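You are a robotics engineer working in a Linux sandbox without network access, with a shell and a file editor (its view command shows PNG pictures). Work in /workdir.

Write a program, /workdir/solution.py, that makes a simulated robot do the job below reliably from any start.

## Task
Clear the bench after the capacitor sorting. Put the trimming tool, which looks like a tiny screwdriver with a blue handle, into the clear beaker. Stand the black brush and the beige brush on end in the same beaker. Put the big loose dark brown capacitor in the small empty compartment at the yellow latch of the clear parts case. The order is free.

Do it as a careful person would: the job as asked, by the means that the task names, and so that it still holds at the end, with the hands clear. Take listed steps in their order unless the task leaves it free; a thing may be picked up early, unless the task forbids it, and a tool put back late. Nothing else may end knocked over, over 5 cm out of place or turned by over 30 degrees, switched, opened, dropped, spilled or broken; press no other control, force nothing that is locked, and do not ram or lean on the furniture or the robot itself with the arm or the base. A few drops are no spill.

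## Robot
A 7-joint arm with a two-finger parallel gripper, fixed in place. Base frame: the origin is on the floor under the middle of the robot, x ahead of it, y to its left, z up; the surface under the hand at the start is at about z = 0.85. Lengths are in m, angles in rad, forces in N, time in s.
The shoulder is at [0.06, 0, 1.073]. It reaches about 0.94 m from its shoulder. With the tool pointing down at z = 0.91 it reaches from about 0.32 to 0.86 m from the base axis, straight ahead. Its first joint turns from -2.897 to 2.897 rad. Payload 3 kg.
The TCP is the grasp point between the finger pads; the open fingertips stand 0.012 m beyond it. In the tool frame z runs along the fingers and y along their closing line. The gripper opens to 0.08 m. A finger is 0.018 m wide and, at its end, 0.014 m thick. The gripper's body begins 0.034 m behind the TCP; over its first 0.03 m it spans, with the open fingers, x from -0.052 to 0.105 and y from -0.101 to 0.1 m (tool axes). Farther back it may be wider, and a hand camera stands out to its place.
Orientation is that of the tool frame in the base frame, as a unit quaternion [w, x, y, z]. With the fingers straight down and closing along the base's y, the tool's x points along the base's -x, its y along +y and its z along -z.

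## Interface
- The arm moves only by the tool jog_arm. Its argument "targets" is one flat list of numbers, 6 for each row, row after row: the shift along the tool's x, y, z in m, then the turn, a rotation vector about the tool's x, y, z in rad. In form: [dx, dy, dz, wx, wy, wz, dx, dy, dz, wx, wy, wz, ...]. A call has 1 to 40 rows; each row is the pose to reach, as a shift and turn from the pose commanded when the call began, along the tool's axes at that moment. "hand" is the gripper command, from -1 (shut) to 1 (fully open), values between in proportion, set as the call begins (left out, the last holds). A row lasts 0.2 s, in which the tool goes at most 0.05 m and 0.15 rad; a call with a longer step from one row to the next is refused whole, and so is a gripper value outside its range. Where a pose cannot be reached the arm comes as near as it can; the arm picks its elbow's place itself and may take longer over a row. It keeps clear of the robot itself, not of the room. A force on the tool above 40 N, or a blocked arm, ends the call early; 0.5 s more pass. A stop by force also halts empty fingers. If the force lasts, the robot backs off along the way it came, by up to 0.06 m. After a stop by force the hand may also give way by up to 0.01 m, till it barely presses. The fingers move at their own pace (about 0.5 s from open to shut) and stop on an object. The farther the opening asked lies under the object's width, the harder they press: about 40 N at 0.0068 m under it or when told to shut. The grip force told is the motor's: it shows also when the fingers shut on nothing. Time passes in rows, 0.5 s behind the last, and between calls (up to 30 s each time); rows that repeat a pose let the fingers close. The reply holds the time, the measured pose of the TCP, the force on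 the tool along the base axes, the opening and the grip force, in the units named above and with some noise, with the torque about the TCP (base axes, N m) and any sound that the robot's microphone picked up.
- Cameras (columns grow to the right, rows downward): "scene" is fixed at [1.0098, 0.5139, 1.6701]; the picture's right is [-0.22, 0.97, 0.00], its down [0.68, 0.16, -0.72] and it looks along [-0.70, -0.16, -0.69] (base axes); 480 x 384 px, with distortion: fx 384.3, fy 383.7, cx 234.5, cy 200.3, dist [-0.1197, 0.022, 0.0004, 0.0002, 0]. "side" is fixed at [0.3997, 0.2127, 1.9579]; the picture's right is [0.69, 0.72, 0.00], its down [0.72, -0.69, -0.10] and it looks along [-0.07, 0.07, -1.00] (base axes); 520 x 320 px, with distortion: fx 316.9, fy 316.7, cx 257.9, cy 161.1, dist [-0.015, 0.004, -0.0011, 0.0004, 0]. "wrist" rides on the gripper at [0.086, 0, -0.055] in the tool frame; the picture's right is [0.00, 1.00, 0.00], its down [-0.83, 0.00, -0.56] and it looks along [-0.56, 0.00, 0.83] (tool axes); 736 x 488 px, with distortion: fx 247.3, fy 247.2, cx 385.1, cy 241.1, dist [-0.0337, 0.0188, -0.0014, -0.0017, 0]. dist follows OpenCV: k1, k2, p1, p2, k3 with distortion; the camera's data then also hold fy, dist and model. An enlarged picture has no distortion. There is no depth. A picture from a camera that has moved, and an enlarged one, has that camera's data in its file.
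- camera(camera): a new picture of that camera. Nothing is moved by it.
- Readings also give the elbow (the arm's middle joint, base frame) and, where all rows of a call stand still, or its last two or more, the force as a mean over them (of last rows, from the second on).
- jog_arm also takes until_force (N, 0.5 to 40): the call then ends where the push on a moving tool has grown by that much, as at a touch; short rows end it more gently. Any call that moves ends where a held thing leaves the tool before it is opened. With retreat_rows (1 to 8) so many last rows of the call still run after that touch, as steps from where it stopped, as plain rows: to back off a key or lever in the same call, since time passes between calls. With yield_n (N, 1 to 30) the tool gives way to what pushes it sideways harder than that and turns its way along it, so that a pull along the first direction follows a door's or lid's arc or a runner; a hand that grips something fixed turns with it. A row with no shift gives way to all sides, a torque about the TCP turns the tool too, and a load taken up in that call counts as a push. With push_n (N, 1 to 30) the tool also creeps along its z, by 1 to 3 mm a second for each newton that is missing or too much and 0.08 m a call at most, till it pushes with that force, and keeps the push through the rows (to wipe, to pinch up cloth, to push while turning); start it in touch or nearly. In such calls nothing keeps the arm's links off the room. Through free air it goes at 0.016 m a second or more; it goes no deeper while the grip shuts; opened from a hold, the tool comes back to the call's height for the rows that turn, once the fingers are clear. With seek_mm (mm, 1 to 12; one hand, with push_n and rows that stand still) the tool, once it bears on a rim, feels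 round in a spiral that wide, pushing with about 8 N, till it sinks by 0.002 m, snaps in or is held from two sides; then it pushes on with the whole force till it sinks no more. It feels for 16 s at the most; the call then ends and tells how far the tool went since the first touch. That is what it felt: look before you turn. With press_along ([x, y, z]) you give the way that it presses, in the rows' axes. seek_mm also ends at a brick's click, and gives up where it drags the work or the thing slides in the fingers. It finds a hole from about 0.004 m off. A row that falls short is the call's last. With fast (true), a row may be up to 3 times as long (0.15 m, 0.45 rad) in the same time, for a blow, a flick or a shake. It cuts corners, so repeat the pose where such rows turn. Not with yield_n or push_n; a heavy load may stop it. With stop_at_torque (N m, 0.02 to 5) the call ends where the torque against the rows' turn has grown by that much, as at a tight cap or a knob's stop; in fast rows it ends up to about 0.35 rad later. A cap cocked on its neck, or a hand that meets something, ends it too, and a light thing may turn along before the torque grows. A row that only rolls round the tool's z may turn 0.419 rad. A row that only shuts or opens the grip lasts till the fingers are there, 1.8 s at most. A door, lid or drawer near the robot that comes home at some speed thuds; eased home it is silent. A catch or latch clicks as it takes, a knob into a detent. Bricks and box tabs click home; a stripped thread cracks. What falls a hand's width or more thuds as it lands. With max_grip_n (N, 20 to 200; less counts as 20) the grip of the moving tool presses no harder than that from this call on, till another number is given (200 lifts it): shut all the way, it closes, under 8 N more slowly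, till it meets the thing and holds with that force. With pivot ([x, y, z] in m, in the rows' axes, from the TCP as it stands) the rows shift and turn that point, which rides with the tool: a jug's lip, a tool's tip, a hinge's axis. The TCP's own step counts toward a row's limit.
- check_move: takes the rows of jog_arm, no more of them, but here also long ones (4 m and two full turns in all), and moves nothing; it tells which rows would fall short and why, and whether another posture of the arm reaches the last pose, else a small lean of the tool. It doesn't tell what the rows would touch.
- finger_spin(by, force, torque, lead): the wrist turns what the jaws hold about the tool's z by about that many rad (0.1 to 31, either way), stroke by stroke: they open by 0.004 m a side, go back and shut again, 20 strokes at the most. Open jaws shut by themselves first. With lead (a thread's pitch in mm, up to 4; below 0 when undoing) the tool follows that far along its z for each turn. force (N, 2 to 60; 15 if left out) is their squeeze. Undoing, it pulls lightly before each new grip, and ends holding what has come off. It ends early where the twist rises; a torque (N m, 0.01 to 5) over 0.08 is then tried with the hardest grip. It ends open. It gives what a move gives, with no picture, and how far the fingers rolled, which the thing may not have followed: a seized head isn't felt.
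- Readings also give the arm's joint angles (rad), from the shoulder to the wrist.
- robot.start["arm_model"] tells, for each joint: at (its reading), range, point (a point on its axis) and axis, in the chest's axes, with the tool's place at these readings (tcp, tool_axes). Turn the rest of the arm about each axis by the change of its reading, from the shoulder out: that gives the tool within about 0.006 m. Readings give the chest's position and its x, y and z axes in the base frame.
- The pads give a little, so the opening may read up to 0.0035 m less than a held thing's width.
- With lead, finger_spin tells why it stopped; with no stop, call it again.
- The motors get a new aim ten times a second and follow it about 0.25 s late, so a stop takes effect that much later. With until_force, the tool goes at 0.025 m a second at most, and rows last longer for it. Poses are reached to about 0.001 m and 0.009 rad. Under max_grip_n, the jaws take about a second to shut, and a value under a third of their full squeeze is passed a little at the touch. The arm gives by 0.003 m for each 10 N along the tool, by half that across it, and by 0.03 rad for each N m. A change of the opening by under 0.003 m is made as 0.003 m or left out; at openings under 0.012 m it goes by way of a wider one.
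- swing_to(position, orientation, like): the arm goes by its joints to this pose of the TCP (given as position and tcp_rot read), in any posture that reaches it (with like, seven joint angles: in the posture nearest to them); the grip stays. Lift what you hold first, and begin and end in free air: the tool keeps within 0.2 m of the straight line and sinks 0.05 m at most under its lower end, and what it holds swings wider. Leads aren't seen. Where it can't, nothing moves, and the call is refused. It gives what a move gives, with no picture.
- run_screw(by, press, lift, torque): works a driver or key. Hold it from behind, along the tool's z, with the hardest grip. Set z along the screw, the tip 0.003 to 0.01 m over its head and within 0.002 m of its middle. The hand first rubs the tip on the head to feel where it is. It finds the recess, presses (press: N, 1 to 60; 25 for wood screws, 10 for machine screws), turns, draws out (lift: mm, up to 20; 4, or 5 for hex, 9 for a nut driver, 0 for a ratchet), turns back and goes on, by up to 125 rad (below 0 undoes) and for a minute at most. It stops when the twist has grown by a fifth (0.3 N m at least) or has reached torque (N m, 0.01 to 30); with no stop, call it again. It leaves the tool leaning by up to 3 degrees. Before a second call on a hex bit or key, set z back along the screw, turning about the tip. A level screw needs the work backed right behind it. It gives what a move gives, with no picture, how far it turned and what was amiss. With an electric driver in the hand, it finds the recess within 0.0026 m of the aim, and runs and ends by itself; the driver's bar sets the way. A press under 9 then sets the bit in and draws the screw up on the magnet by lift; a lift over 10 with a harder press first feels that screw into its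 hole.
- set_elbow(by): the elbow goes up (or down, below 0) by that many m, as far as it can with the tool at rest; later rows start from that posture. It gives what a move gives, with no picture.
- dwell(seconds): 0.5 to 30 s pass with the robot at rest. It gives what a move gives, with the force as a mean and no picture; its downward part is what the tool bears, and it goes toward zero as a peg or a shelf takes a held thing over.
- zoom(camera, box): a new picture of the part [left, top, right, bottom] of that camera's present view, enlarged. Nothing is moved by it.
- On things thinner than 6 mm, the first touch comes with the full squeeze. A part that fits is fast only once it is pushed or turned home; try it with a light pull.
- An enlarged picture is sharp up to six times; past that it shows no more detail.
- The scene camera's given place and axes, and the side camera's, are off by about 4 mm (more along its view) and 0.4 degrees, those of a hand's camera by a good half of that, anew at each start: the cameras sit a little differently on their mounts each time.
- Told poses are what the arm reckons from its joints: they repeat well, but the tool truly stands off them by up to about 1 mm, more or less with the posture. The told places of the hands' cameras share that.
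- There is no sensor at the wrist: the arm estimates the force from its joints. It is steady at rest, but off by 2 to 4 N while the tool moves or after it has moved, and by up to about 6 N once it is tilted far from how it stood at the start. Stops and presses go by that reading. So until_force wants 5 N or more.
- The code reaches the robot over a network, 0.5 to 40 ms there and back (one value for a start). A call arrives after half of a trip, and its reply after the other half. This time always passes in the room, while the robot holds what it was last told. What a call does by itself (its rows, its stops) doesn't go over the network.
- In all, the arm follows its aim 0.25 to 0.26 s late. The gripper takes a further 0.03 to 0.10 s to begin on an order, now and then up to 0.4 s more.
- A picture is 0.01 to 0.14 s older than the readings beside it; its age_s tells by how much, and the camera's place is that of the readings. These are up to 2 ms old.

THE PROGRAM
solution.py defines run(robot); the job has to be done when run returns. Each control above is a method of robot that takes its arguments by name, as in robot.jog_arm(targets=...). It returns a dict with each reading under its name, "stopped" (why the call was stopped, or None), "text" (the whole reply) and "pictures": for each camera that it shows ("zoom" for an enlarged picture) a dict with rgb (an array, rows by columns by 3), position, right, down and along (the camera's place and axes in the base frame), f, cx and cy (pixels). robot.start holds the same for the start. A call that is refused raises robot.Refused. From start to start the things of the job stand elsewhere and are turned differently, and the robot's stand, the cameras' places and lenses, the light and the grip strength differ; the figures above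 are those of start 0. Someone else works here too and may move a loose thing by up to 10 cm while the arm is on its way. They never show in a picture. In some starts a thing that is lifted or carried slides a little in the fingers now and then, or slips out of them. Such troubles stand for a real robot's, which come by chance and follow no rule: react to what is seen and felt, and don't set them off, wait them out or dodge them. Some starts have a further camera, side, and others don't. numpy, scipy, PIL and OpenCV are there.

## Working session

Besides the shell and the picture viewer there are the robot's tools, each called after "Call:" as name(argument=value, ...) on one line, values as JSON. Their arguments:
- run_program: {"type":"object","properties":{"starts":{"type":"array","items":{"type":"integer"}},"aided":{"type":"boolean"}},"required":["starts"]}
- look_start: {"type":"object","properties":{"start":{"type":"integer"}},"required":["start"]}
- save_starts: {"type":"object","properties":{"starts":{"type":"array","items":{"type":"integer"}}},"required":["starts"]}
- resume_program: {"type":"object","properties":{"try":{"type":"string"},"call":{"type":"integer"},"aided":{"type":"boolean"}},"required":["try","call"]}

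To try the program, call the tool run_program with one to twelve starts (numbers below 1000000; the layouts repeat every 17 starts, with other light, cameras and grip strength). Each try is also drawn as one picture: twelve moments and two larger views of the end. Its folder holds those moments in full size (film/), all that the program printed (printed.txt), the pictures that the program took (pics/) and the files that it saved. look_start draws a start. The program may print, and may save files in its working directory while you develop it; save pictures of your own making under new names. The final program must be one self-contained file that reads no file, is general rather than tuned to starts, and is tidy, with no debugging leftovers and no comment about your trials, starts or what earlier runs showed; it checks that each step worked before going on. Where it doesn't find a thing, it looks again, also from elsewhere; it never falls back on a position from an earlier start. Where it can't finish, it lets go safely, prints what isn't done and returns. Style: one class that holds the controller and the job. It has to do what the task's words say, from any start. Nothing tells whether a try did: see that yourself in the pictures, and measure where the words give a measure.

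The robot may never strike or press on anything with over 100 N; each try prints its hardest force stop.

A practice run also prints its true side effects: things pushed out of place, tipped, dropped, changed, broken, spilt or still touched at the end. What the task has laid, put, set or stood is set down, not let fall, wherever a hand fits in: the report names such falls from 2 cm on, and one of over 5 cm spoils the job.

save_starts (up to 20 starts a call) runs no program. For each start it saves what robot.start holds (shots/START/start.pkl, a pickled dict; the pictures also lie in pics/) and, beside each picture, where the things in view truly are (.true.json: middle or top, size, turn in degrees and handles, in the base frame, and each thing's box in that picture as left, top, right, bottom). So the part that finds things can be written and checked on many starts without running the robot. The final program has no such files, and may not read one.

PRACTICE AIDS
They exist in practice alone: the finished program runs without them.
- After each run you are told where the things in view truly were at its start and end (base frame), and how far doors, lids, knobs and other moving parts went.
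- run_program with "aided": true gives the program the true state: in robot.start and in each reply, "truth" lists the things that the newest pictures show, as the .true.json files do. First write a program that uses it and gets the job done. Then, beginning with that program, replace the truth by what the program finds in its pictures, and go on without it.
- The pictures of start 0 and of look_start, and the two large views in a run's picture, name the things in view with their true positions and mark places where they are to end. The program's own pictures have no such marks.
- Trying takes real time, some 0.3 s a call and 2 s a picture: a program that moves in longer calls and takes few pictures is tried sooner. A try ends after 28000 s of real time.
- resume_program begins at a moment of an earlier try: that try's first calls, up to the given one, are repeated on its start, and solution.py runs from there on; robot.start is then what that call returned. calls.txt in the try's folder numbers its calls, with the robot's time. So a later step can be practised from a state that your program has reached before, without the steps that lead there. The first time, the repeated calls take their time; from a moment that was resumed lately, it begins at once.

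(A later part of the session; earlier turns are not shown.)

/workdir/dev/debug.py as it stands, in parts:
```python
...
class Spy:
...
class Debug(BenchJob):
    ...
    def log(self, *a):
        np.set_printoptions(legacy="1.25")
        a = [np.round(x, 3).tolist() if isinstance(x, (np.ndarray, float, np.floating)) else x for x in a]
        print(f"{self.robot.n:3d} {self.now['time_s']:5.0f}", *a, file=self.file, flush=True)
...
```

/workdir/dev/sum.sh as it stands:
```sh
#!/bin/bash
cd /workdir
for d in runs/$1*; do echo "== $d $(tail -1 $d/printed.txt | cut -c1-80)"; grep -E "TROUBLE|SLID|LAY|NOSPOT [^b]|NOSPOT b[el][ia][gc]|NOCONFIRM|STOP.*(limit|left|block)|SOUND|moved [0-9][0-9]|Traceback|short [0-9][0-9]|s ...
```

Call:
run_program(starts=[59,60,61,62,63,64,65,66,67,68,69,70], aided=true)

```text
start 59: the program ran to its end; ended at 238 s after 149 calls; force stops 0; side effects: none; picture: runs/013_start59/film.png
truly, at the start (base frame, m): trimming tool middle [0.064, 0.502, 0.854], turned 131.0 degrees; lab beaker middle [0.43, 0.387, 0.897], turned 130.0 degrees; board brush middle [0.234, 0.41, 0.855], turned 7.0 degrees; flux brush middle [0.419, 0.208, 0.855], turned -95.0 degrees; 4700 microfarad radial capacitor middle [0.075, 0.592, 0.859], turned -119.0 degrees; empty latch compartment top [0.445, 0.713, 0.852], turned -60.0 degrees; stock sheet middle [0.657, 0.402, 0.85], its own corners [[0.476, 0.416, 0.851], [0.705, 0.227, 0.85], [0.839, 0.389, 0.851], [0.61, 0.578, 0.85]], 100% lying open
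truly, at the end (base frame, m): trimming tool middle [0.427, 0.406, 0.894], turned -94.0 degrees; lab beaker middle [0.43, 0.387, 0.897], turned 130.0 degrees; board brush middle [0.437, 0.4, 0.918], turned 70.0 degrees; flux brush middle [0.439, 0.382, 0.916], turned 21.0 degrees; 4700 microfarad radial capacitor middle [0.441, 0.722, 0.861], turned -59.0 degrees; empty latch compartment top [0.445, 0.713, 0.852], turned -60.0 degrees; case latch middle [0.405, 0.689, 0.907], slid to 0.0 (shut 0.012, open 0.0); film capacitor middle [0.354, 0.681, 0.861], turned 168.0 degrees; film capacitor middle [0.384, 0.662, 0.861], turned -135.0 degrees; film capacitor middle [0.363, 0.654, 0.861], turned -64.0 degrees; film capacitor middle [0.367, 0.691, 0.854], turned -48.0 degrees; film capacitor middle [0.388, 0.67, 0.854], turned -149.0 degrees; film capacitor middle [0.384, 0.633, 0.861], turned -165.0 degrees; film capacitor middle [0.348, 0.67, 0.854], turned 77.0 degrees; film capacitor middle [0.377, 0.705, 0.854], turned 131.0 degrees; film capacitor middle [0.346, 0.711, 0.854], turned 130.0 degrees
truly, parts that move: alcohol pump dish slides from 0 (shut) to 7 (open) mm: -0 at the start, -0 to -0 on the way, -0 at the end; case latch slides from 12 (shut) to 0 (open) mm: 0 at the start, 0 to 0 on the way, 0 at the end
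Putting away the trimming tool.
Putting away the black brush.
Putting away the beige brush.
Trouble: the fingers did not close on it.
Putting away the beige brush.
Putting away the capacitor.
The bench is cleared.

start 60: the program ran to its end; ended at 241 s after 154 calls; force stops 0; side effects: none; picture: runs/013_start60/film.png
truly, at the start (base frame, m): trimming tool middle [0.38, 0.147, 0.854], turned -107.0 degrees; lab beaker middle [0.461, -0.042, 0.897], turned 30.0 degrees; board brush middle [0.47, 0.135, 0.855], turned 92.0 degrees; flux brush middle [0.583, -0.147, 0.855], turned -92.0 degrees; 4700 microfarad radial capacitor middle [0.397, 0.411, 0.859], turned -64.0 degrees; empty latch compartment top [0.819, 0.239, 0.852], turned -105.0 degrees
truly, at the end (base frame, m): trimming tool middle [0.476, -0.035, 0.893], turned 165.0 degrees; lab beaker middle [0.461, -0.042, 0.897], turned 30.0 degrees; board brush middle [0.466, -0.029, 0.916], turned 61.0 degrees; flux brush middle [0.464, -0.042, 0.918], turned 116.0 degrees; 4700 microfarad radial capacitor middle [0.819, 0.241, 0.861], turned -104.0 degrees; empty latch compartment top [0.819, 0.239, 0.852], turned -105.0 degrees; case latch middle [0.774, 0.251, 0.907], slid to 0.0 (shut 0.012, open 0.0); film capacitor middle [0.732, 0.282, 0.861], turned 123.0 degrees; film capacitor middle [0.74, 0.246, 0.861], turned -180.0 degrees; 22 microfarad axial capacitor middle [0.812, 0.316, 0.874], turned -87.0 degrees; 47 microfarad 25 volt radial capacitor middle [0.805, 0.29, 0.864], turned -92.0 degrees; film capacitor middle [0.72, 0.256, 0.861], turned -109.0 degrees; film capacitor middle [0.766, 0.282, 0.854], turned 86.0 degrees; film capacitor middle [0.748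, 0.279, 0.854], turned -93.0 degrees; film capacitor middle [0.768, 0.249, 0.855], turned 76.0 degrees; film capacitor middle [0.748, 0.25, 0.854], turned 166.0 degrees
truly, parts that move: fan switch slides from 0 (shut) to 14 (open) mm: 0 at the start, 0 to 0 on the way, 0 at the end; case latch slides from 12 (shut) to 0 (open) mm: 0 at the start, 0 to 0 on the way, 0 at the end
Putting away the trimming tool.
Putting away the black brush.
Trouble: it is no longer under the hand.
Putting away the black brush.
Putting away the beige brush.
Putting away the capacitor.
The bench is cleared.

start 61: the program ran to its end; ended at 237 s after 149 calls; force stops 0; side effects: none; picture: runs/013_start61/film.png
truly, at the start (base frame, m): trimming tool middle [0.1, 0.673, 0.854], turned -158.0 degrees; lab beaker middle [0.383, 0.185, 0.897], turned 114.0 degrees; board brush middle [0.254, 0.398, 0.855], turned 90.0 degrees; flux brush middle [0.613, 0.195, 0.855], turned 174.0 degrees; 4700 microfarad radial capacitor middle [0.071, 0.559, 0.859], turned -43.0 degrees; empty latch compartment top [0.445, 0.713, 0.852], turned -60.0 degrees; 680 microfarad radial capacitor middle [0.382, 0.538, 0.856], turned -50.0 degrees
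truly, at the end (base frame, m): trimming tool middle [0.375, 0.201, 0.894], turned -54.0 degrees; lab beaker middle [0.383, 0.185, 0.897], turned 114.0 degrees; board brush middle [0.385, 0.2, 0.918], turned 95.0 degrees; flux brush middle [0.365, 0.193, 0.919], turned 107.0 degrees; 4700 microfarad radial capacitor middle [0.446, 0.713, 0.861], turned -60.0 degrees; empty latch compartment top [0.445, 0.713, 0.852], turned -60.0 degrees; case latch middle [0.404, 0.689, 0.907], slid to 0.0 (shut 0.012, open 0.0); film capacitor middle [0.353, 0.682, 0.861], turned 168.0 degrees; film capacitor middle [0.384, 0.662, 0.861], turned -135.0 degrees; film capacitor middle [0.363, 0.654, 0.861], turned -64.0 degrees; film capacitor middle [0.367, 0.691, 0.854], turned -47.0 degrees; film capacitor middle [0.387, 0.67, 0.854], turned -149.0 degrees; film capacitor middle [0.348, 0.67, 0.854], turned 77.0 degrees; film capacitor middle [0.377, 0.705, 0.854], turned 131.0 degrees; film capacitor middle [0.384, 0.633, 0.861], turned -165.0 degrees; film capacitor middle [0.401, 0.684, 0.855], turned 121.0 degrees
truly, parts that move: alcohol pump dish slides from 0 (shut) to 7 (open) mm: -0 at the start, -0 to -0 on the way, -0 at the end; case latch slides from 12 (shut) to 0 (open) mm: 0 at the start, 0 to 0 on the way, 0 at the end; fan switch slides from 0 (shut) to 14 (open) mm: 0 at the start, 0 to 0 on the way, 0 at the end
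Putting away the trimming tool.
Putting away the black brush.
Putting away the beige brush.
Putting away the capacitor.
The bench is cleared.

start 62: the program ran to its end; ended at 215 s after 128 calls; force stops 0; side effects: none; picture: runs/013_start62/film.png
truly, at the start (base frame, m): trimming tool middle [0.043, 0.505, 0.854], turned 172.0 degrees; lab beaker middle [0.346, 0.305, 0.897], turned -96.0 degrees; board brush middle [0.256, 0.447, 0.855], turned -89.0 degrees; flux brush middle [0.448, 0.17, 0.855], turned 41.0 degrees; 4700 microfarad radial capacitor middle [0.11, 0.619, 0.859], turned -102.0 degrees; empty latch compartment top [0.409, 0.678, 0.852], turned -60.0 degrees; 680 microfarad radial capacitor middle [0.359, 0.485, 0.856], turned 166.0 degrees; 680 microfarad radial capacitor middle [0.388, 0.492, 0.859], turned 139.0 degrees; 680 microfarad radial capacitor middle [0.395, 0.502, 0.86], turned 141.0 degrees; 680 microfarad radial capacitor middle [0.359, 0.505, 0.858], turned 143.0 degrees; 680 microfarad radial capacitor middle [0.424, 0.48, 0.856], turned -105.0 degrees; 680 microfarad radial capacitor middle [0.372, 0.513, 0.856], turned 142.0 degrees; 680 microfarad radial capacitor middle [0.347, 0.503, 0.856], turned -50.0 degrees; 680 microfarad radial capacitor middle [0.416, 0.495, 0.856], turned -97.0 degrees; 680 microfarad radial capacitor middle [0.39, 0.516, 0.86], turned 173.0 degrees; 680 microfarad radial capacitor middle [0.399, 0.527, 0.859], turned 173.0 degrees
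truly, at the end (base frame, m): trimming tool middle [0.344, 0.319, 0.893], turned -98.0 degrees; lab beaker middle [0.346, 0.305, 0.897], turned -96.0 degrees; board brush middle [0.335, 0.313, 0.918], turned 124.0 degrees; flux brush middle [0.337, 0.299, 0.916], turned 167.0 degrees; 4700 microfarad radial capacitor middle [0.408, 0.678, 0.861], turned -60.0 degrees; empty latch compartment top [0.409, 0.678, 0.852], turned -60.0 degrees; case latch middle [0.369, 0.654, 0.907], slid to -0.0 (shut 0.012, open 0.0); 22 microfarad axial capacitor middle [0.35, 0.727, 0.874], turned -42.0 degrees; 47 microfarad 25 volt radial capacitor middle [0.364, 0.704, 0.864], turned -47.0 degrees; 470 microfarad 25 volt radial capacitor middle [0.352, 0.723, 0.866], turned -131.0 degrees; bead capacitor middle [0.377, 0.71, 0.864], turned -12.0 degrees; film capacitor middle [0.318, 0.646, 0.861], turned 168.0 degrees; 22 microfarad radial capacitor middle [0.384, 0.727, 0.869], turned 12.0 degrees; film capacitor middle [0.342, 0.67, 0.854], turned 131.0 degrees; film capacitor middle [0.348, 0.627, 0.861], turned -135.0 degrees; 470 microfarad 25 volt radial capacitor middle [0.37, 0.705, 0.857], turned 121.0 degrees
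truly, parts that move: alcohol pump dish slides from 0 (shut) to 7 (open) mm: -0 at the start, -0 to -0 on the way, -0 at the end; fan switch slides from 0 (shut) to 14 (open) mm: 0 at the start, 0 to 0 on the way, 0 at the end; case latch slides from 12 (shut) to 0 (open) mm: 0 at the start, 0 to 0 on the way, -0 at the end
Putting away the trimming tool.
Putting away the black brush.
Trouble: it is no longer under the hand.
Putting away the black brush.
Putting away the beige brush.
Putting away the capacitor.
The bench is cleared.

start 63: the program ran to its end; ended at 188 s after 113 calls; force stops 0; side effects: none; picture: runs/013_start63/film.png
truly, at the start (base frame, m): trimming tool middle [0.317, 0.45, 0.854], turned -171.0 degrees; lab beaker middle [0.428, 0.294, 0.897], turned 155.0 degrees; board brush middle [0.097, 0.484, 0.855], turned -160.0 degrees; flux brush middle [0.491, 0.124, 0.855], turned 178.0 degrees; 4700 microfarad radial capacitor middle [0.174, 0.57, 0.859], turned -50.0 degrees; empty latch compartment top [0.48, 0.678, 0.852], turned -60.0 degrees
truly, at the end (base frame, m): trimming tool middle [0.427, 0.313, 0.895], turned -86.0 degrees; lab beaker middle [0.428, 0.295, 0.897], turned 155.0 degrees; board brush middle [0.435, 0.305, 0.917], turned 72.0 degrees; flux brush middle [0.426, 0.296, 0.919], turned 23.0 degrees; 4700 microfarad radial capacitor middle [0.479, 0.68, 0.861], turned -59.0 degrees; empty latch compartment top [0.48, 0.678, 0.852], turned -60.0 degrees; case latch middle [0.44, 0.654, 0.907], slid to 0.0 (shut 0.012, open 0.0); film capacitor middle [0.389, 0.646, 0.861], turned 168.0 degrees; 22 microfarad axial capacitor middle [0.421, 0.727, 0.874], turned -42.0 degrees;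 film capacitor middle [0.419, 0.627, 0.861], turned -135.0 degrees; 47 microfarad 25 volt radial capacitor middle [0.434, 0.704, 0.864], turned -47.0 degrees; film capacitor middle [0.413, 0.67, 0.854], turned 131.0 degrees; film capacitor middle [0.402, 0.656, 0.854], turned -47.0 degrees; film capacitor middle [0.399, 0.619, 0.861], turned -64.0 degrees; 470 microfarad 25 volt radial capacitor middle [0.423, 0.723, 0.866], turned -131.0 degrees; bead capacitor middle [0.447, 0.71, 0.864], turned -12.0 degrees
truly, parts that move: alcohol pump dish slides from 0 (shut) to 7 (open) mm: -0 at the start, -0 to -0 on the way, -0 at the end; case latch slides from 12 (shut) to 0 (open) mm: 0 at the start, 0 to 0 on the way, 0 at the end
Putting away the trimming tool.
Putting away the black brush.
Putting away the beige brush.
Putting away the capacitor.
The bench is cleared.

start 64: the program ran to its end; ended at 251 s after 150 calls; force stops 0; side effects: none; picture: runs/013_start64/film.png
truly, at the start (base frame, m): trimming tool middle [0.054, 0.538, 0.854], turned -161.0 degrees; lab beaker middle [0.244, 0.302, 0.897], turned 103.0 degrees; board brush middle [0.149, 0.548, 0.855], turned -138.0 degrees; flux brush middle [0.572, 0.176, 0.855], turned 175.0 degrees; 4700 microfarad radial capacitor middle [0.105, 0.626, 0.859], turned 57.0 degrees; empty latch compartment top [0.409, 0.677, 0.852], turned -60.0 degrees
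truly, at the end (base frame, m): trimming tool middle [0.246, 0.301, 0.884], turned 23.0 degrees; lab beaker middle [0.244, 0.302, 0.897], turned 103.0 degrees; board brush middle [0.23, 0.306, 0.917], turned -150.0 degrees; flux brush middle [0.251, 0.3, 0.919], turned 166.0 degrees; 4700 microfarad radial capacitor middle [0.404, 0.685, 0.861], turned 119.0 degrees; empty latch compartment top [0.409, 0.677, 0.852], turned -60.0 degrees; case latch middle [0.369, 0.654, 0.907], slid to 0.0 (shut 0.012, open 0.0); 22 microfarad axial capacitor middle [0.35, 0.727, 0.874], turned -42.0 degrees; 47 microfarad 25 volt radial capacitor middle [0.364, 0.704, 0.864], turned -47.0 degrees; 470 microfarad 25 volt radial capacitor middle [0.353, 0.723, 0.866], turned -131.0 degrees; bead capacitor middle [0.377, 0.71, 0.864], turned -12.0 degrees; film capacitor middle [0.318, 0.646, 0.861], turned 168.0 degrees; 22 microfarad radial capacitor middle [0.384, 0.727, 0.869], turned 12.0 degrees; film capacitor middle [0.342, 0.67, 0.854], turned 131.0 degrees; film capacitor middle [0.349, 0.627, 0.861], turned -135.0 degrees; 22 microfarad radial capacitor middle [0.362, 0.73, 0.866], turned -57.0 degrees
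truly, parts that move: alcohol pump dish slides from 0 (shut) to 7 (open) mm: -0 at the start, -0 to -0 on the way, -0 at the end; fan switch slides from 0 (shut) to 14 (open) mm: 0 at the start, 0 to 0 on the way, 0 at the end; case latch slides from 12 (shut) to 0 (open) mm: 0 at the start, 0 to 0 on the way, 0 at the end
Putting away the trimming tool.
Putting away the black brush.
Trouble: it slipped from the fingers.
Putting away the black brush.
Putting away the beige brush.
Trouble: it slipped from the fingers.
Putting away the beige brush.
Putting away the capacitor.
The bench is cleared.

start 65: the program ran to its end; ended at 206 s after 131 calls; force stops 0; side effects: none; picture: runs/013_start65/film.png
truly, at the start (base frame, m): trimming tool middle [0.142, 0.528, 0.854], turned 1.0 degrees; lab beaker middle [0.345, 0.248, 0.897], turned 127.0 degrees; board brush middle [0.258, 0.458, 0.855], turned 171.0 degrees; flux brush middle [0.514, 0.198, 0.855], turned -12.0 degrees; 4700 microfarad radial capacitor middle [0.045, 0.556, 0.859], turned 101.0 degrees; empty latch compartment top [0.445, 0.713, 0.852], turned -60.0 degrees
truly, at the end (base frame, m): trimming tool middle [0.341, 0.252, 0.888], turned -36.0 degrees; lab beaker middle [0.345, 0.248, 0.897], turned 127.0 degrees; board brush middle [0.34, 0.256, 0.914], turned 137.0 degrees; flux brush middle [0.326, 0.25, 0.918], turned 130.0 degrees; 4700 microfarad radial capacitor middle [0.44, 0.72, 0.861], turned 121.0 degrees; empty latch compartment top [0.445, 0.713, 0.852], turned -60.0 degrees; case latch middle [0.404, 0.689, 0.907], slid to 0.0 (shut 0.012, open 0.0); film capacitor middle [0.353, 0.682, 0.861], turned 168.0 degrees; film capacitor middle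 [0.384, 0.662, 0.861], turned -135.0 degrees; film capacitor middle [0.363, 0.654, 0.861], turned -64.0 degrees; film capacitor middle [0.367, 0.691, 0.854], turned -47.0 degrees; film capacitor middle [0.387, 0.67, 0.854], turned -149.0 degrees; film capacitor middle [0.348, 0.67, 0.854], turned 77.0 degrees; film capacitor middle [0.377, 0.705, 0.854], turned 131.0 degrees; film capacitor middle [0.384, 0.633, 0.861], turned -165.0 degrees; film capacitor middle [0.401, 0.684, 0.855], turned 121.0 degrees
truly, parts that move: alcohol pump dish slides from 0 (shut) to 7 (open) mm: -0 at the start, -0 to -0 on the way, -0 at the end; case latch slides from 12 (shut) to 0 (open) mm: 0 at the start, 0 to 0 on the way, 0 at the end
Putting away the trimming tool.
Putting away the black brush.
Putting away the beige brush.
Putting away the capacitor.
The bench is cleared.

start 66: the program ran to its end; ended at 283 s after 165 calls; force stops 0; side effects: none; picture: runs/013_start66/film.png
truly, at the start (base frame, m): trimming tool middle [0.288, 0.463, 0.854], turned 65.0 degrees; lab beaker middle [0.483, 0.101, 0.897], turned 96.0 degrees; board brush middle [0.122, 0.461, 0.855], turned -144.0 degrees; flux brush middle [0.579, 0.092, 0.855], turned -130.0 degrees; 4700 microfarad radial capacitor middle [0.218, 0.626, 0.859], turned 97.0 degrees; empty latch compartment top [0.48, 0.678, 0.852], turned -60.0 degrees
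truly, at the end (base frame, m): trimming tool middle [0.485, 0.121, 0.894], turned -95.0 degrees; lab beaker middle [0.483, 0.101, 0.897], turned 96.0 degrees; board brush middle [0.476, 0.115, 0.918], turned 104.0 degrees; flux brush middle [0.473, 0.098, 0.916], turned 160.0 degrees; 4700 microfarad radial capacitor middle [0.474, 0.684, 0.861], turned 120.0 degrees; empty latch compartment top [0.48, 0.678, 0.852], turned -60.0 degrees; case latch middle [0.44, 0.654, 0.907], slid to 0.0 (shut 0.012, open 0.0); film capacitor middle [0.389, 0.646, 0.861], turned 168.0 degrees; 22 microfarad axial capacitor middle [0.421, 0.727, 0.874], turned -42.0 degrees; film capacitor middle [0.419, 0.627, 0.861], turned -135.0 degrees; 47 microfarad 25 volt radial capacitor middle [0.434, 0.704, 0.864], turned -47.0 degrees; film capacitor middle [0.402, 0.656, 0.854], turned -47.0 degrees; film capacitor middle [0.399, 0.619, 0.861], turned -64.0 degrees; 470 microfarad 25 volt radial capacitor middle [0.423, 0.723, 0.866], turned -131.0 degrees; bead capacitor middle [0.447, 0.71, 0.864], turned -12.0 degrees; film capacitor middle [0.381, 0.676, 0.854], turned 130.0 degrees
truly, parts that move: case latch slides from 12 (shut) to 0 (open) mm: 0 at the start, 0 to 0 on the way, 0 at the end; alcohol pump dish slides from 0 (shut) to 7 (open) mm: -0 at the start, -0 to -0 on the way, -0 at the end; fan switch slides from 0 (shut) to 14 (open) mm: 0 at the start, 0 to 0 on the way, 0 at the end; fan rotor turns from 0 (shut) to 360 (open) degrees: -0 at the start, -0 to -0 on the way, -0 at the end
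Putting away the trimming tool.
Putting away the black brush.
Putting away the beige brush.
Trouble: it is no longer under the hand.
Putting away the beige brush.
Putting away the capacitor.
The bench is cleared.

start 67: the program ran to its end; ended at 184 s after 112 calls; force stops 0; side effects: none; picture: runs/013_start67/film.png
truly, at the start (base frame, m): trimming tool middle [-0.012, 0.501, 0.854], turned 157.0 degrees; lab beaker middle [0.522, 0.198, 0.897], turned 62.0 degrees; board brush middle [0.171, 0.443, 0.855], turned -168.0 degrees; flux brush middle [0.217, 0.306, 0.855], turned 159.0 degrees; 4700 microfarad radial capacitor middle [0.09, 0.589, 0.859], turned -82.0 degrees; empty latch compartment top [0.409, 0.677, 0.852], turned -60.0 degrees
truly, at the end (base frame, m): trimming tool middle [0.526, 0.198, 0.884], turned -93.0 degrees; lab beaker middle [0.521, 0.198, 0.897], turned 61.0 degrees; board brush middle [0.524, 0.207, 0.914], turned 43.0 degrees; flux brush middle [0.534, 0.197, 0.916], turned 46.0 degrees; 4700 microfarad radial capacitor middle [0.41, 0.679, 0.861], turned -59.0 degrees; empty latch compartment top [0.409, 0.677, 0.852], turned -60.0 degrees; case latch middle [0.369, 0.654, 0.907], slid to 0.0 (shut 0.012, open 0.0); 22 microfarad axial capacitor middle [0.35, 0.727, 0.874], turned -42.0 degrees; 47 microfarad 25 volt radial capacitor middle [0.364, 0.704, 0.864], turned -47.0 degrees; 470 microfarad 25 volt radial capacitor middle [0.353, 0.723, 0.866], turned -131.0 degrees; bead capacitor middle [0.377, 0.71, 0.864], turned -12.0 degrees; film capacitor middle [0.318, 0.646, 0.861], turned 168.0 degrees; 22 microfarad radial capacitor middle [0.384, 0.727, 0.869], turned 12.0 degrees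; film capacitor middle [0.342, 0.67, 0.854], turned 131.0 degrees; film capacitor middle [0.349, 0.627, 0.861], turned -135.0 degrees; 22 microfarad radial capacitor middle [0.362, 0.73, 0.866], turned -57.0 degrees
truly, parts that move: alcohol pump dish slides from 0 (shut) to 7 (open) mm: -0 at the start, -0 to -0 on the way, -0 at the end; fan switch slides from 0 (shut) to 14 (open) mm: 0 at the start, 0 to 0 on the way, 0 at the end; case latch slides from 12 (shut) to 0 (open) mm: 0 at the start, 0 to 0 on the way, 0 at the end
Putting away the trimming tool.
Putting away the black brush.
Putting away the beige brush.
Putting away the capacitor.
The bench is cleared.

start 68: the program ran to its end; ended at 193 s after 113 calls; force stops 0; side effects: none; picture: runs/013_start68/film.png
truly, at the start (base frame, m): trimming tool middle [0.047, 0.546, 0.854], turned 73.0 degrees; lab beaker middle [0.488, 0.281, 0.897], turned -23.0 degrees; board brush middle [0.256, 0.564, 0.855], turned -160.0 degrees; flux brush middle [0.501, 0.119, 0.855], turned -55.0 degrees; 4700 microfarad radial capacitor middle [0.132, 0.61, 0.859], turned -118.0 degrees; empty latch compartment top [0.445, 0.713, 0.852], turned -60.0 degrees
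truly, at the end (base frame, m): trimming tool middle [0.489, 0.279, 0.884], turned -137.0 degrees; lab beaker middle [0.488, 0.282, 0.897], turned -23.0 degrees; board brush middle [0.492, 0.287, 0.916], turned -1.0 degrees; flux brush middle [0.506, 0.275, 0.917], turned 31.0 degrees; 4700 microfarad radial capacitor middle [0.442, 0.717, 0.861], turned -58.0 degrees; empty latch compartment top [0.445, 0.713, 0.852], turned -60.0 degrees; case latch middle [0.405, 0.689, 0.907], slid to 0.0 (shut 0.012, open 0.0); film capacitor middle [0.354, 0.681, 0.861], turned 168.0 degrees; film capacitor middle [0.384, 0.662, 0.861], turned -135.0 degrees; film capacitor middle [0.363, 0.654, 0.861], turned -64.0 degrees; film capacitor middle [0.367, 0.691, 0.854], turned -48.0 degrees; film capacitor middle [0.388, 0.67, 0.854], turned -149.0 degrees; film capacitor middle [0.348, 0.67, 0.854], turned 77.0 degrees; film capacitor middle [0.377, 0.705, 0.854], turned 131.0 degrees; film capacitor middle [0.384, 0.633, 0.861], turned -165.0 degrees; film capacitor middle [0.402, 0.684, 0.855], turned 121.0 degrees
truly, parts that move: alcohol pump dish slides from 0 (shut) to 7 (open) mm: -0 at the start, -0 to -0 on the way, -0 at the end; case latch slides from 12 (shut) to 0 (open) mm: 0 at the start, 0 to 0 on the way, 0 at the end; fan switch slides from 0 (shut) to 14 (open) mm: 0 at the start, 0 to 0 on the way, 0 at the end
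Putting away the trimming tool.
Putting away the black brush.
Putting away the beige brush.
Putting away the capacitor.
The bench is cleared.

start 69: the program ran to its end; ended at 239 s after 149 calls; force stops 0; side effects: none; picture: runs/013_start69/film.png
truly, at the start (base frame, m): trimming tool middle [0.15, 0.445, 0.854], turned -22.0 degrees; lab beaker middle [0.417, 0.214, 0.897], turned -130.0 degrees; board brush middle [0.326, 0.425, 0.855], turned -131.0 degrees; flux brush middle [0.271, 0.302, 0.855], turned -83.0 degrees; 4700 microfarad radial capacitor middle [0.145, 0.611, 0.859], turned 139.0 degrees; empty latch compartment top [0.445, 0.713, 0.852], turned -60.0 degrees
truly, at the end (base frame, m): trimming tool middle [0.409, 0.226, 0.894], turned -50.0 degrees; lab beaker middle [0.417, 0.214, 0.897], turned -130.0 degrees; board brush middle [0.425, 0.22, 0.915], turned 86.0 degrees; flux brush middle [0.418, 0.212, 0.917], turned 39.0 degrees; 4700 microfarad radial capacitor middle [0.442, 0.723, 0.861], turned 122.0 degrees; empty latch compartment top [0.445, 0.713, 0.852], turned -60.0 degrees; case latch middle [0.404, 0.689, 0.907], slid to 0.0 (shut 0.012, open 0.0); film capacitor middle [0.353, 0.682, 0.861], turned 168.0 degrees; film capacitor middle [0.384, 0.662, 0.861], turned -135.0 degrees; film capacitor middle [0.363, 0.654, 0.861], turned -64.0 degrees; film capacitor middle [0.367, 0.691, 0.854], turned -47.0 degrees; film capacitor middle [0.387, 0.67, 0.854], turned -149.0 degrees; film capacitor middle [0.348, 0.67, 0.854], turned 77.0 degrees; film capacitor middle [0.384, 0.633, 0.861], turned -165.0 degrees; film capacitor middle [0.377, 0.705, 0.854], turned 131.0 degrees; film capacitor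 middle [0.401, 0.684, 0.855], turned 121.0 degrees
truly, parts that move: alcohol pump dish slides from 0 (shut) to 7 (open) mm: -0 at the start, -0 to -0 on the way, -0 at the end; case latch slides from 12 (shut) to 0 (open) mm: 0 at the start, 0 to 0 on the way, 0 at the end
Putting away the trimming tool.
Putting away the black brush.
Putting away the beige brush.
Trouble: the fingers did not close on it.
Putting away the beige brush.
Putting away the capacitor.
The bench is cleared.

start 70: the program ran to its end; ended at 182 s after 112 calls; force stops 0; side effects: none; picture: runs/013_start70/film.png
truly, at the start (base frame, m): trimming tool middle [0.225, 0.518, 0.854], turned -82.0 degrees; lab beaker middle [0.293, 0.31, 0.897], turned 109.0 degrees; board brush middle [0.166, 0.578, 0.855], turned -137.0 degrees; flux brush middle [0.419, 0.271, 0.855], turned 13.0 degrees; 4700 microfarad radial capacitor middle [0.098, 0.597, 0.859], turned 132.0 degrees; empty latch compartment top [0.409, 0.677, 0.852], turned -60.0 degrees; 680 microfarad radial capacitor middle [0.388, 0.492, 0.859], turned 139.0 degrees; 680 microfarad radial capacitor middle [0.395, 0.502, 0.86], turned 141.0 degrees; 680 microfarad radial capacitor middle [0.424, 0.48, 0.856], turned -105.0 degrees; 680 microfarad radial capacitor middle [0.36, 0.485, 0.856], turned 166.0 degrees; 680 microfarad radial capacitor middle [0.416, 0.495, 0.856], turned -97.0 degrees; 680 microfarad radial capacitor middle [0.391, 0.515, 0.86], turned 173.0 degrees; 680 microfarad radial capacitor middle [0.359, 0.505, 0.858], turned 143.0 degrees; 680 microfarad radial capacitor middle [0.372, 0.513, 0.856], turned 142.0 degrees; 680 microfarad radial capacitor middle [0.44,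 0.505, 0.856], turned -73.0 degrees; tuning coil middle [0.476, 0.546, 0.87], turned 29.0 degrees
truly, at the end (base frame, m): trimming tool middle [0.286, 0.315, 0.884], turned 74.0 degrees; lab beaker middle [0.292, 0.31, 0.897], turned 109.0 degrees; board brush middle [0.285, 0.315, 0.914], turned 176.0 degrees; flux brush middle [0.281, 0.33, 0.919], turned -174.0 degrees; 4700 microfarad radial capacitor middle [0.404, 0.686, 0.861], turned 120.0 degrees; empty latch compartment top [0.409, 0.677, 0.852], turned -60.0 degrees; case latch middle [0.369, 0.654, 0.907], slid to 0.0 (shut 0.012, open 0.0); 22 microfarad axial capacitor middle [0.35, 0.727, 0.874], turned -42.0 degrees; 47 microfarad 25 volt radial capacitor middle [0.364, 0.704, 0.864], turned -47.0 degrees; 470 microfarad 25 volt radial capacitor middle [0.353, 0.723, 0.866], turned -131.0 degrees; bead capacitor middle [0.377, 0.71, 0.864], turned -12.0 degrees; film capacitor middle [0.318, 0.646, 0.861], turned 168.0 degrees; 22 microfarad radial capacitor middle [0.384, 0.727, 0.869], turned 12.0 degrees; film capacitor middle [0.342, 0.67, 0.854], turned 131.0 degrees; film capacitor middle [0.349, 0.627, 0.861], turned -135.0 degrees; 22 microfarad radial capacitor middle [0.362, 0.73, 0.866], turned -57.0 degrees
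truly, parts that move: alcohol pump dish slides from 0 (shut) to 7 (open) mm: -0 at the start, -0 to -0 on the way, -0 at the end; fan switch slides from 0 (shut) to 14 (open) mm: 0 at the start, 0 to 0 on the way, 0 at the end; case latch slides from 12 (shut) to 0 (open) mm: 0 at the start, 0 to 0 on the way, 0 at the end
Putting away the trimming tool.
Putting away the black brush.
Putting away the beige brush.
Putting away the capacitor.
The bench is cleared.
```

View /workdir/runs/013_start64/film.png

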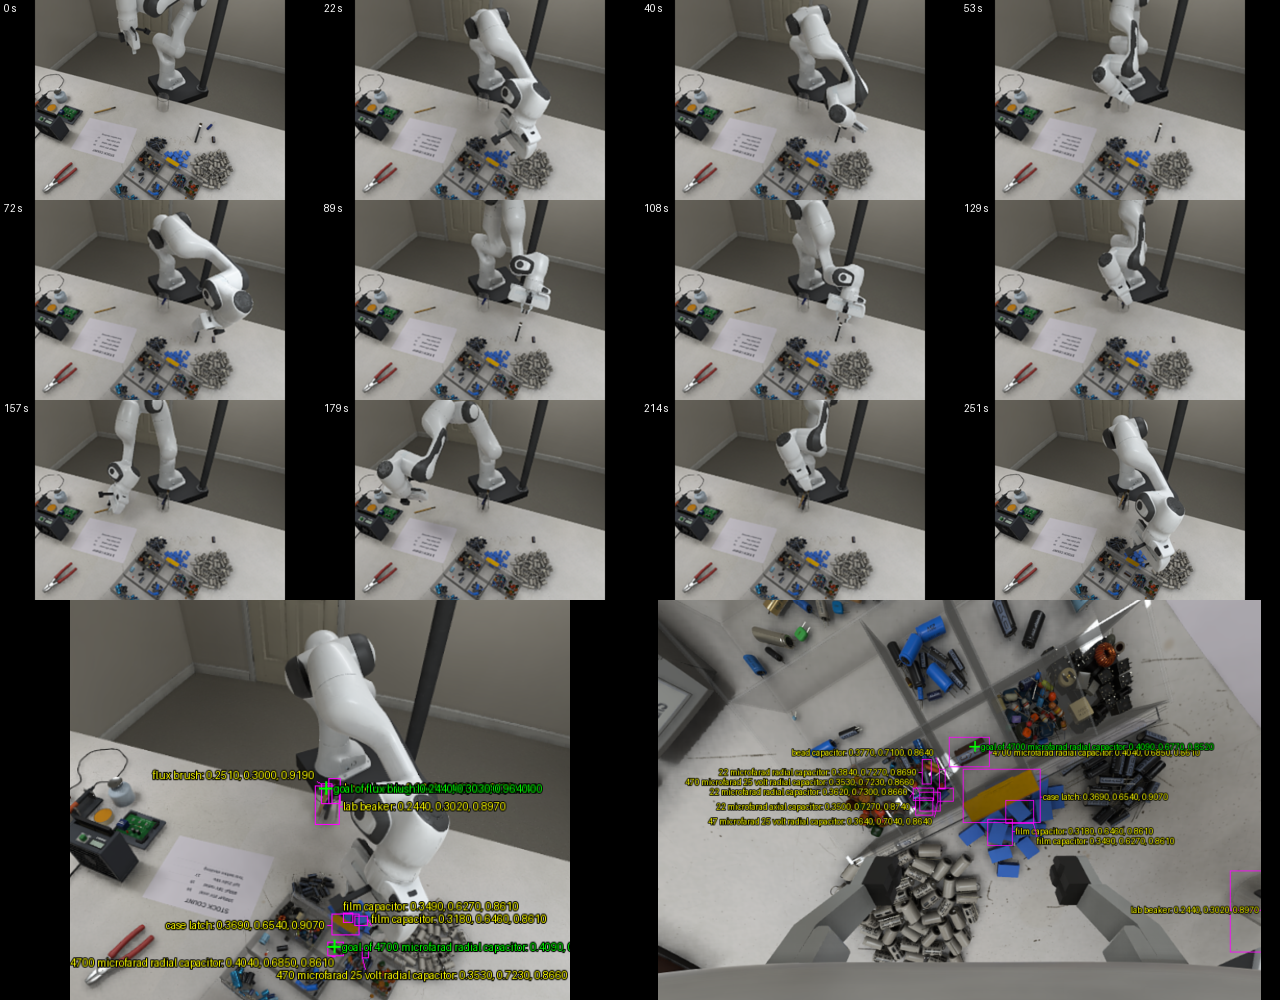

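```bash
cd /workdir; dev/sum.sh 013 150 | grep -v NOSPOT | head -60; for n in "trimming tool" "black brush" "beige brush"; do echo "$n"; grep -h " absent $n" runs/01[13]*/log.txt | awk '{print $6}' | sort -n | tail -4 | tr '\n' ' '; echo; grep -h " standing $n" runs/01[13]*/log.txt | awk '{print $6}' | sort -n | head -6 | tr '\n' ' '; echo; done; grep -h " case" runs/01[13]*/log.txt | awk '{print $4}' | sort -n | head -5 | tr '\n' ' '
```

```text
== runs/013_start59 The bench is cleared.
 24    38 LAY DOWN
 92   146 TROUBLE put_away RuntimeError('the fingers did not close on it') [0.422, 0.223, 0.864, 4.626, 0.002] [0.4, 0.1, 0.1, 2.6, -0.0, 0.4, -0.9]
102   161  spot beige brush 0.96 err [2.1, -0.3] moved 58
== runs/013_start60 The bench is cleared.
 52    78  NOCONFIRM black brush [0.78, 0.57] [0.471, 0.123, 0.855] true [0.495, 0.146, 0.855]
 52    78 TROUBLE put_away RuntimeError('it is no longer under the hand') [0.469, 0.169, 0.927, 4.768, 0.696] [0.2, 0.1, 0.4, 2.3, -0.7, 1.2, -0.6]
 62    92  spot black brush 0.74 err [0.8, 1.5] moved 93
 98   145 LAY DOWN
== runs/013_start61 The bench is cleared.
 24    41 LAY DOWN
 94   150 LAY DOWN
== runs/013_start62 The bench is cleared.
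 44    83  NOCONFIRM black brush [0.92, 0.71] [0.254, 0.461, 0.855] true [0.247, 0.492, 0.855]
 44    83 TROUBLE put_away RuntimeError('it is no longer under the hand') [0.255, 0.419, 0.93, 7.863, 0.426] [2.3, -0.2, -1.3, 2.8, -0.1, 0.1, -3.6]
 53    97  spot black brush 0.9 err [-1.1, 1.2] moved 91
 93   161 SLID
== runs/013_start63 The bench is cleared.
== runs/013_start64 The bench is cleared.
 49    84    STOP jog_arm stopped in row 4: the held thing left the tool; the commanded pose is now the measured one [0.1255, 0.5246, 0.8963] [-0.9, 0
 49    86 TROUBLE put_away RuntimeError('it slipped from the fingers') [0.126, 0.525, 0.896, 7.028, 0.699] [0.5, 0.3, 1.0, 2.4, -1.7, 0.7, -1.0]
 71   120 SLID
 95   160    STOP jog_arm stopped in row 4: the held thing left the tool; the commanded pose is now the measured one [0.5386, 0.1778, 0.8962] [0.0, 0.
 95   161 TROUBLE put_away RuntimeError('it slipped from the fingers') [0.539, 0.178, 0.896, 6.198, 0.692] [-0.4, 0.2, 0.8, 2.5, -2.0, 0.4, -1.0]
== runs/013_start65 The bench is cleared.
 76   120 LAY DOWN
== runs/013_start66 The bench is cleared.
 75   132 LAY DOWN
 89   157  NOCONFIRM beige brush [] [0.629, 0.02, 0.855] true [0.652, 0.067, 0.855]
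 89   157 TROUBLE put_away RuntimeError('it is no longer under the hand') [0.656, -0.017, 0.926, 2.174, 0.706] [-0.8, 0.8, 0.8, 1.6, -0.0, 1.4, 0.9]
 99   173  spot beige brush 0.86 err [1.0, 0.1] moved 96
109   188 LAY DOWN
== runs/013_start67 The bench is cleared.
== runs/013_start68 The bench is cleared.
== runs/013_start69 The bench is cleared.
 75   123 LAY DOWN
 92   154 TROUBLE put_away RuntimeError('the fingers did not close on it') [0.309, 0.441, 0.867, 5.4, 0.693] [0.4, 0.6, 0.9, 2.1, -1.0, 1.4, -0.4]
102   169  spot beige brush 0.94 err [1.3, -0.9] moved 91
== runs/013_start70 The bench is cleared.
trimming tool

0.02 0.2 0.21 0.21 0.22 0.23 
black brush
0.09 0.1 0.1 0.11 
0.3 0.37 0.38 0.4 0.4 0.4 
beige brush
0.02 0.03 0.07 0.11 
0.53 0.53 0.53 0.55 0.59 0.59 
0.04600000008940697 0.050999999046325684 0.050999999046325684 0.0560000017285347 0.05700000002980232 
```

```bash
cd /workdir; cat > dev/drop.py <<'E'


_old_getattr = Spy.__getattr__
def _getattr(self, name):
    call = _old_getattr(self, name)
    if name != 'jog_arm': return call
    def jog(**kw):
        j = self.j
        if not hasattr(j, 'dropped'): j.dropped = set(); j.drng = np.random.default_rng(int(abs(self.start['pictures']['wrist']['rgb'][::7, ::7].astype(int).sum())))
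        n = len(kw['targets']) // 6
        if j.held and j.held['name'] not in j.dropped and n >= 9 and 'until_force' not in kw:
            j.dropped.add(j.held['name'])
            k = int(j.drng.integers(1, max(2, int(n * 0.7))))
            r = call(**dict(kw, targets=kw['targets'][:6 * k]))
            if r['width'] < 0.004: return r
            j.log('FORCED DROP', j.held['name'], k, n, r['position'])
            call(targets=[0.0] * 18, hand=-0.2)
            return dict(call(targets=[0.0] * 18, hand=-1.0), stopped='slip')
        return call(**kw)
    return jog
Spy.__getattr__ = _getattr
E
cat dev/final.py dev/debug.py dev/drop.py > solution.py; python3 -m py_compile solution.py; rm -rf __pycache__; for d in runs/01[13]*; do grep -m1 " standing trimming" $d/log.txt | awk '{print $6}'; done | sort -n | head -5 | tr '\n' ' '
```

```text
0.41 0.44 0.47 0.48 0.49 
```

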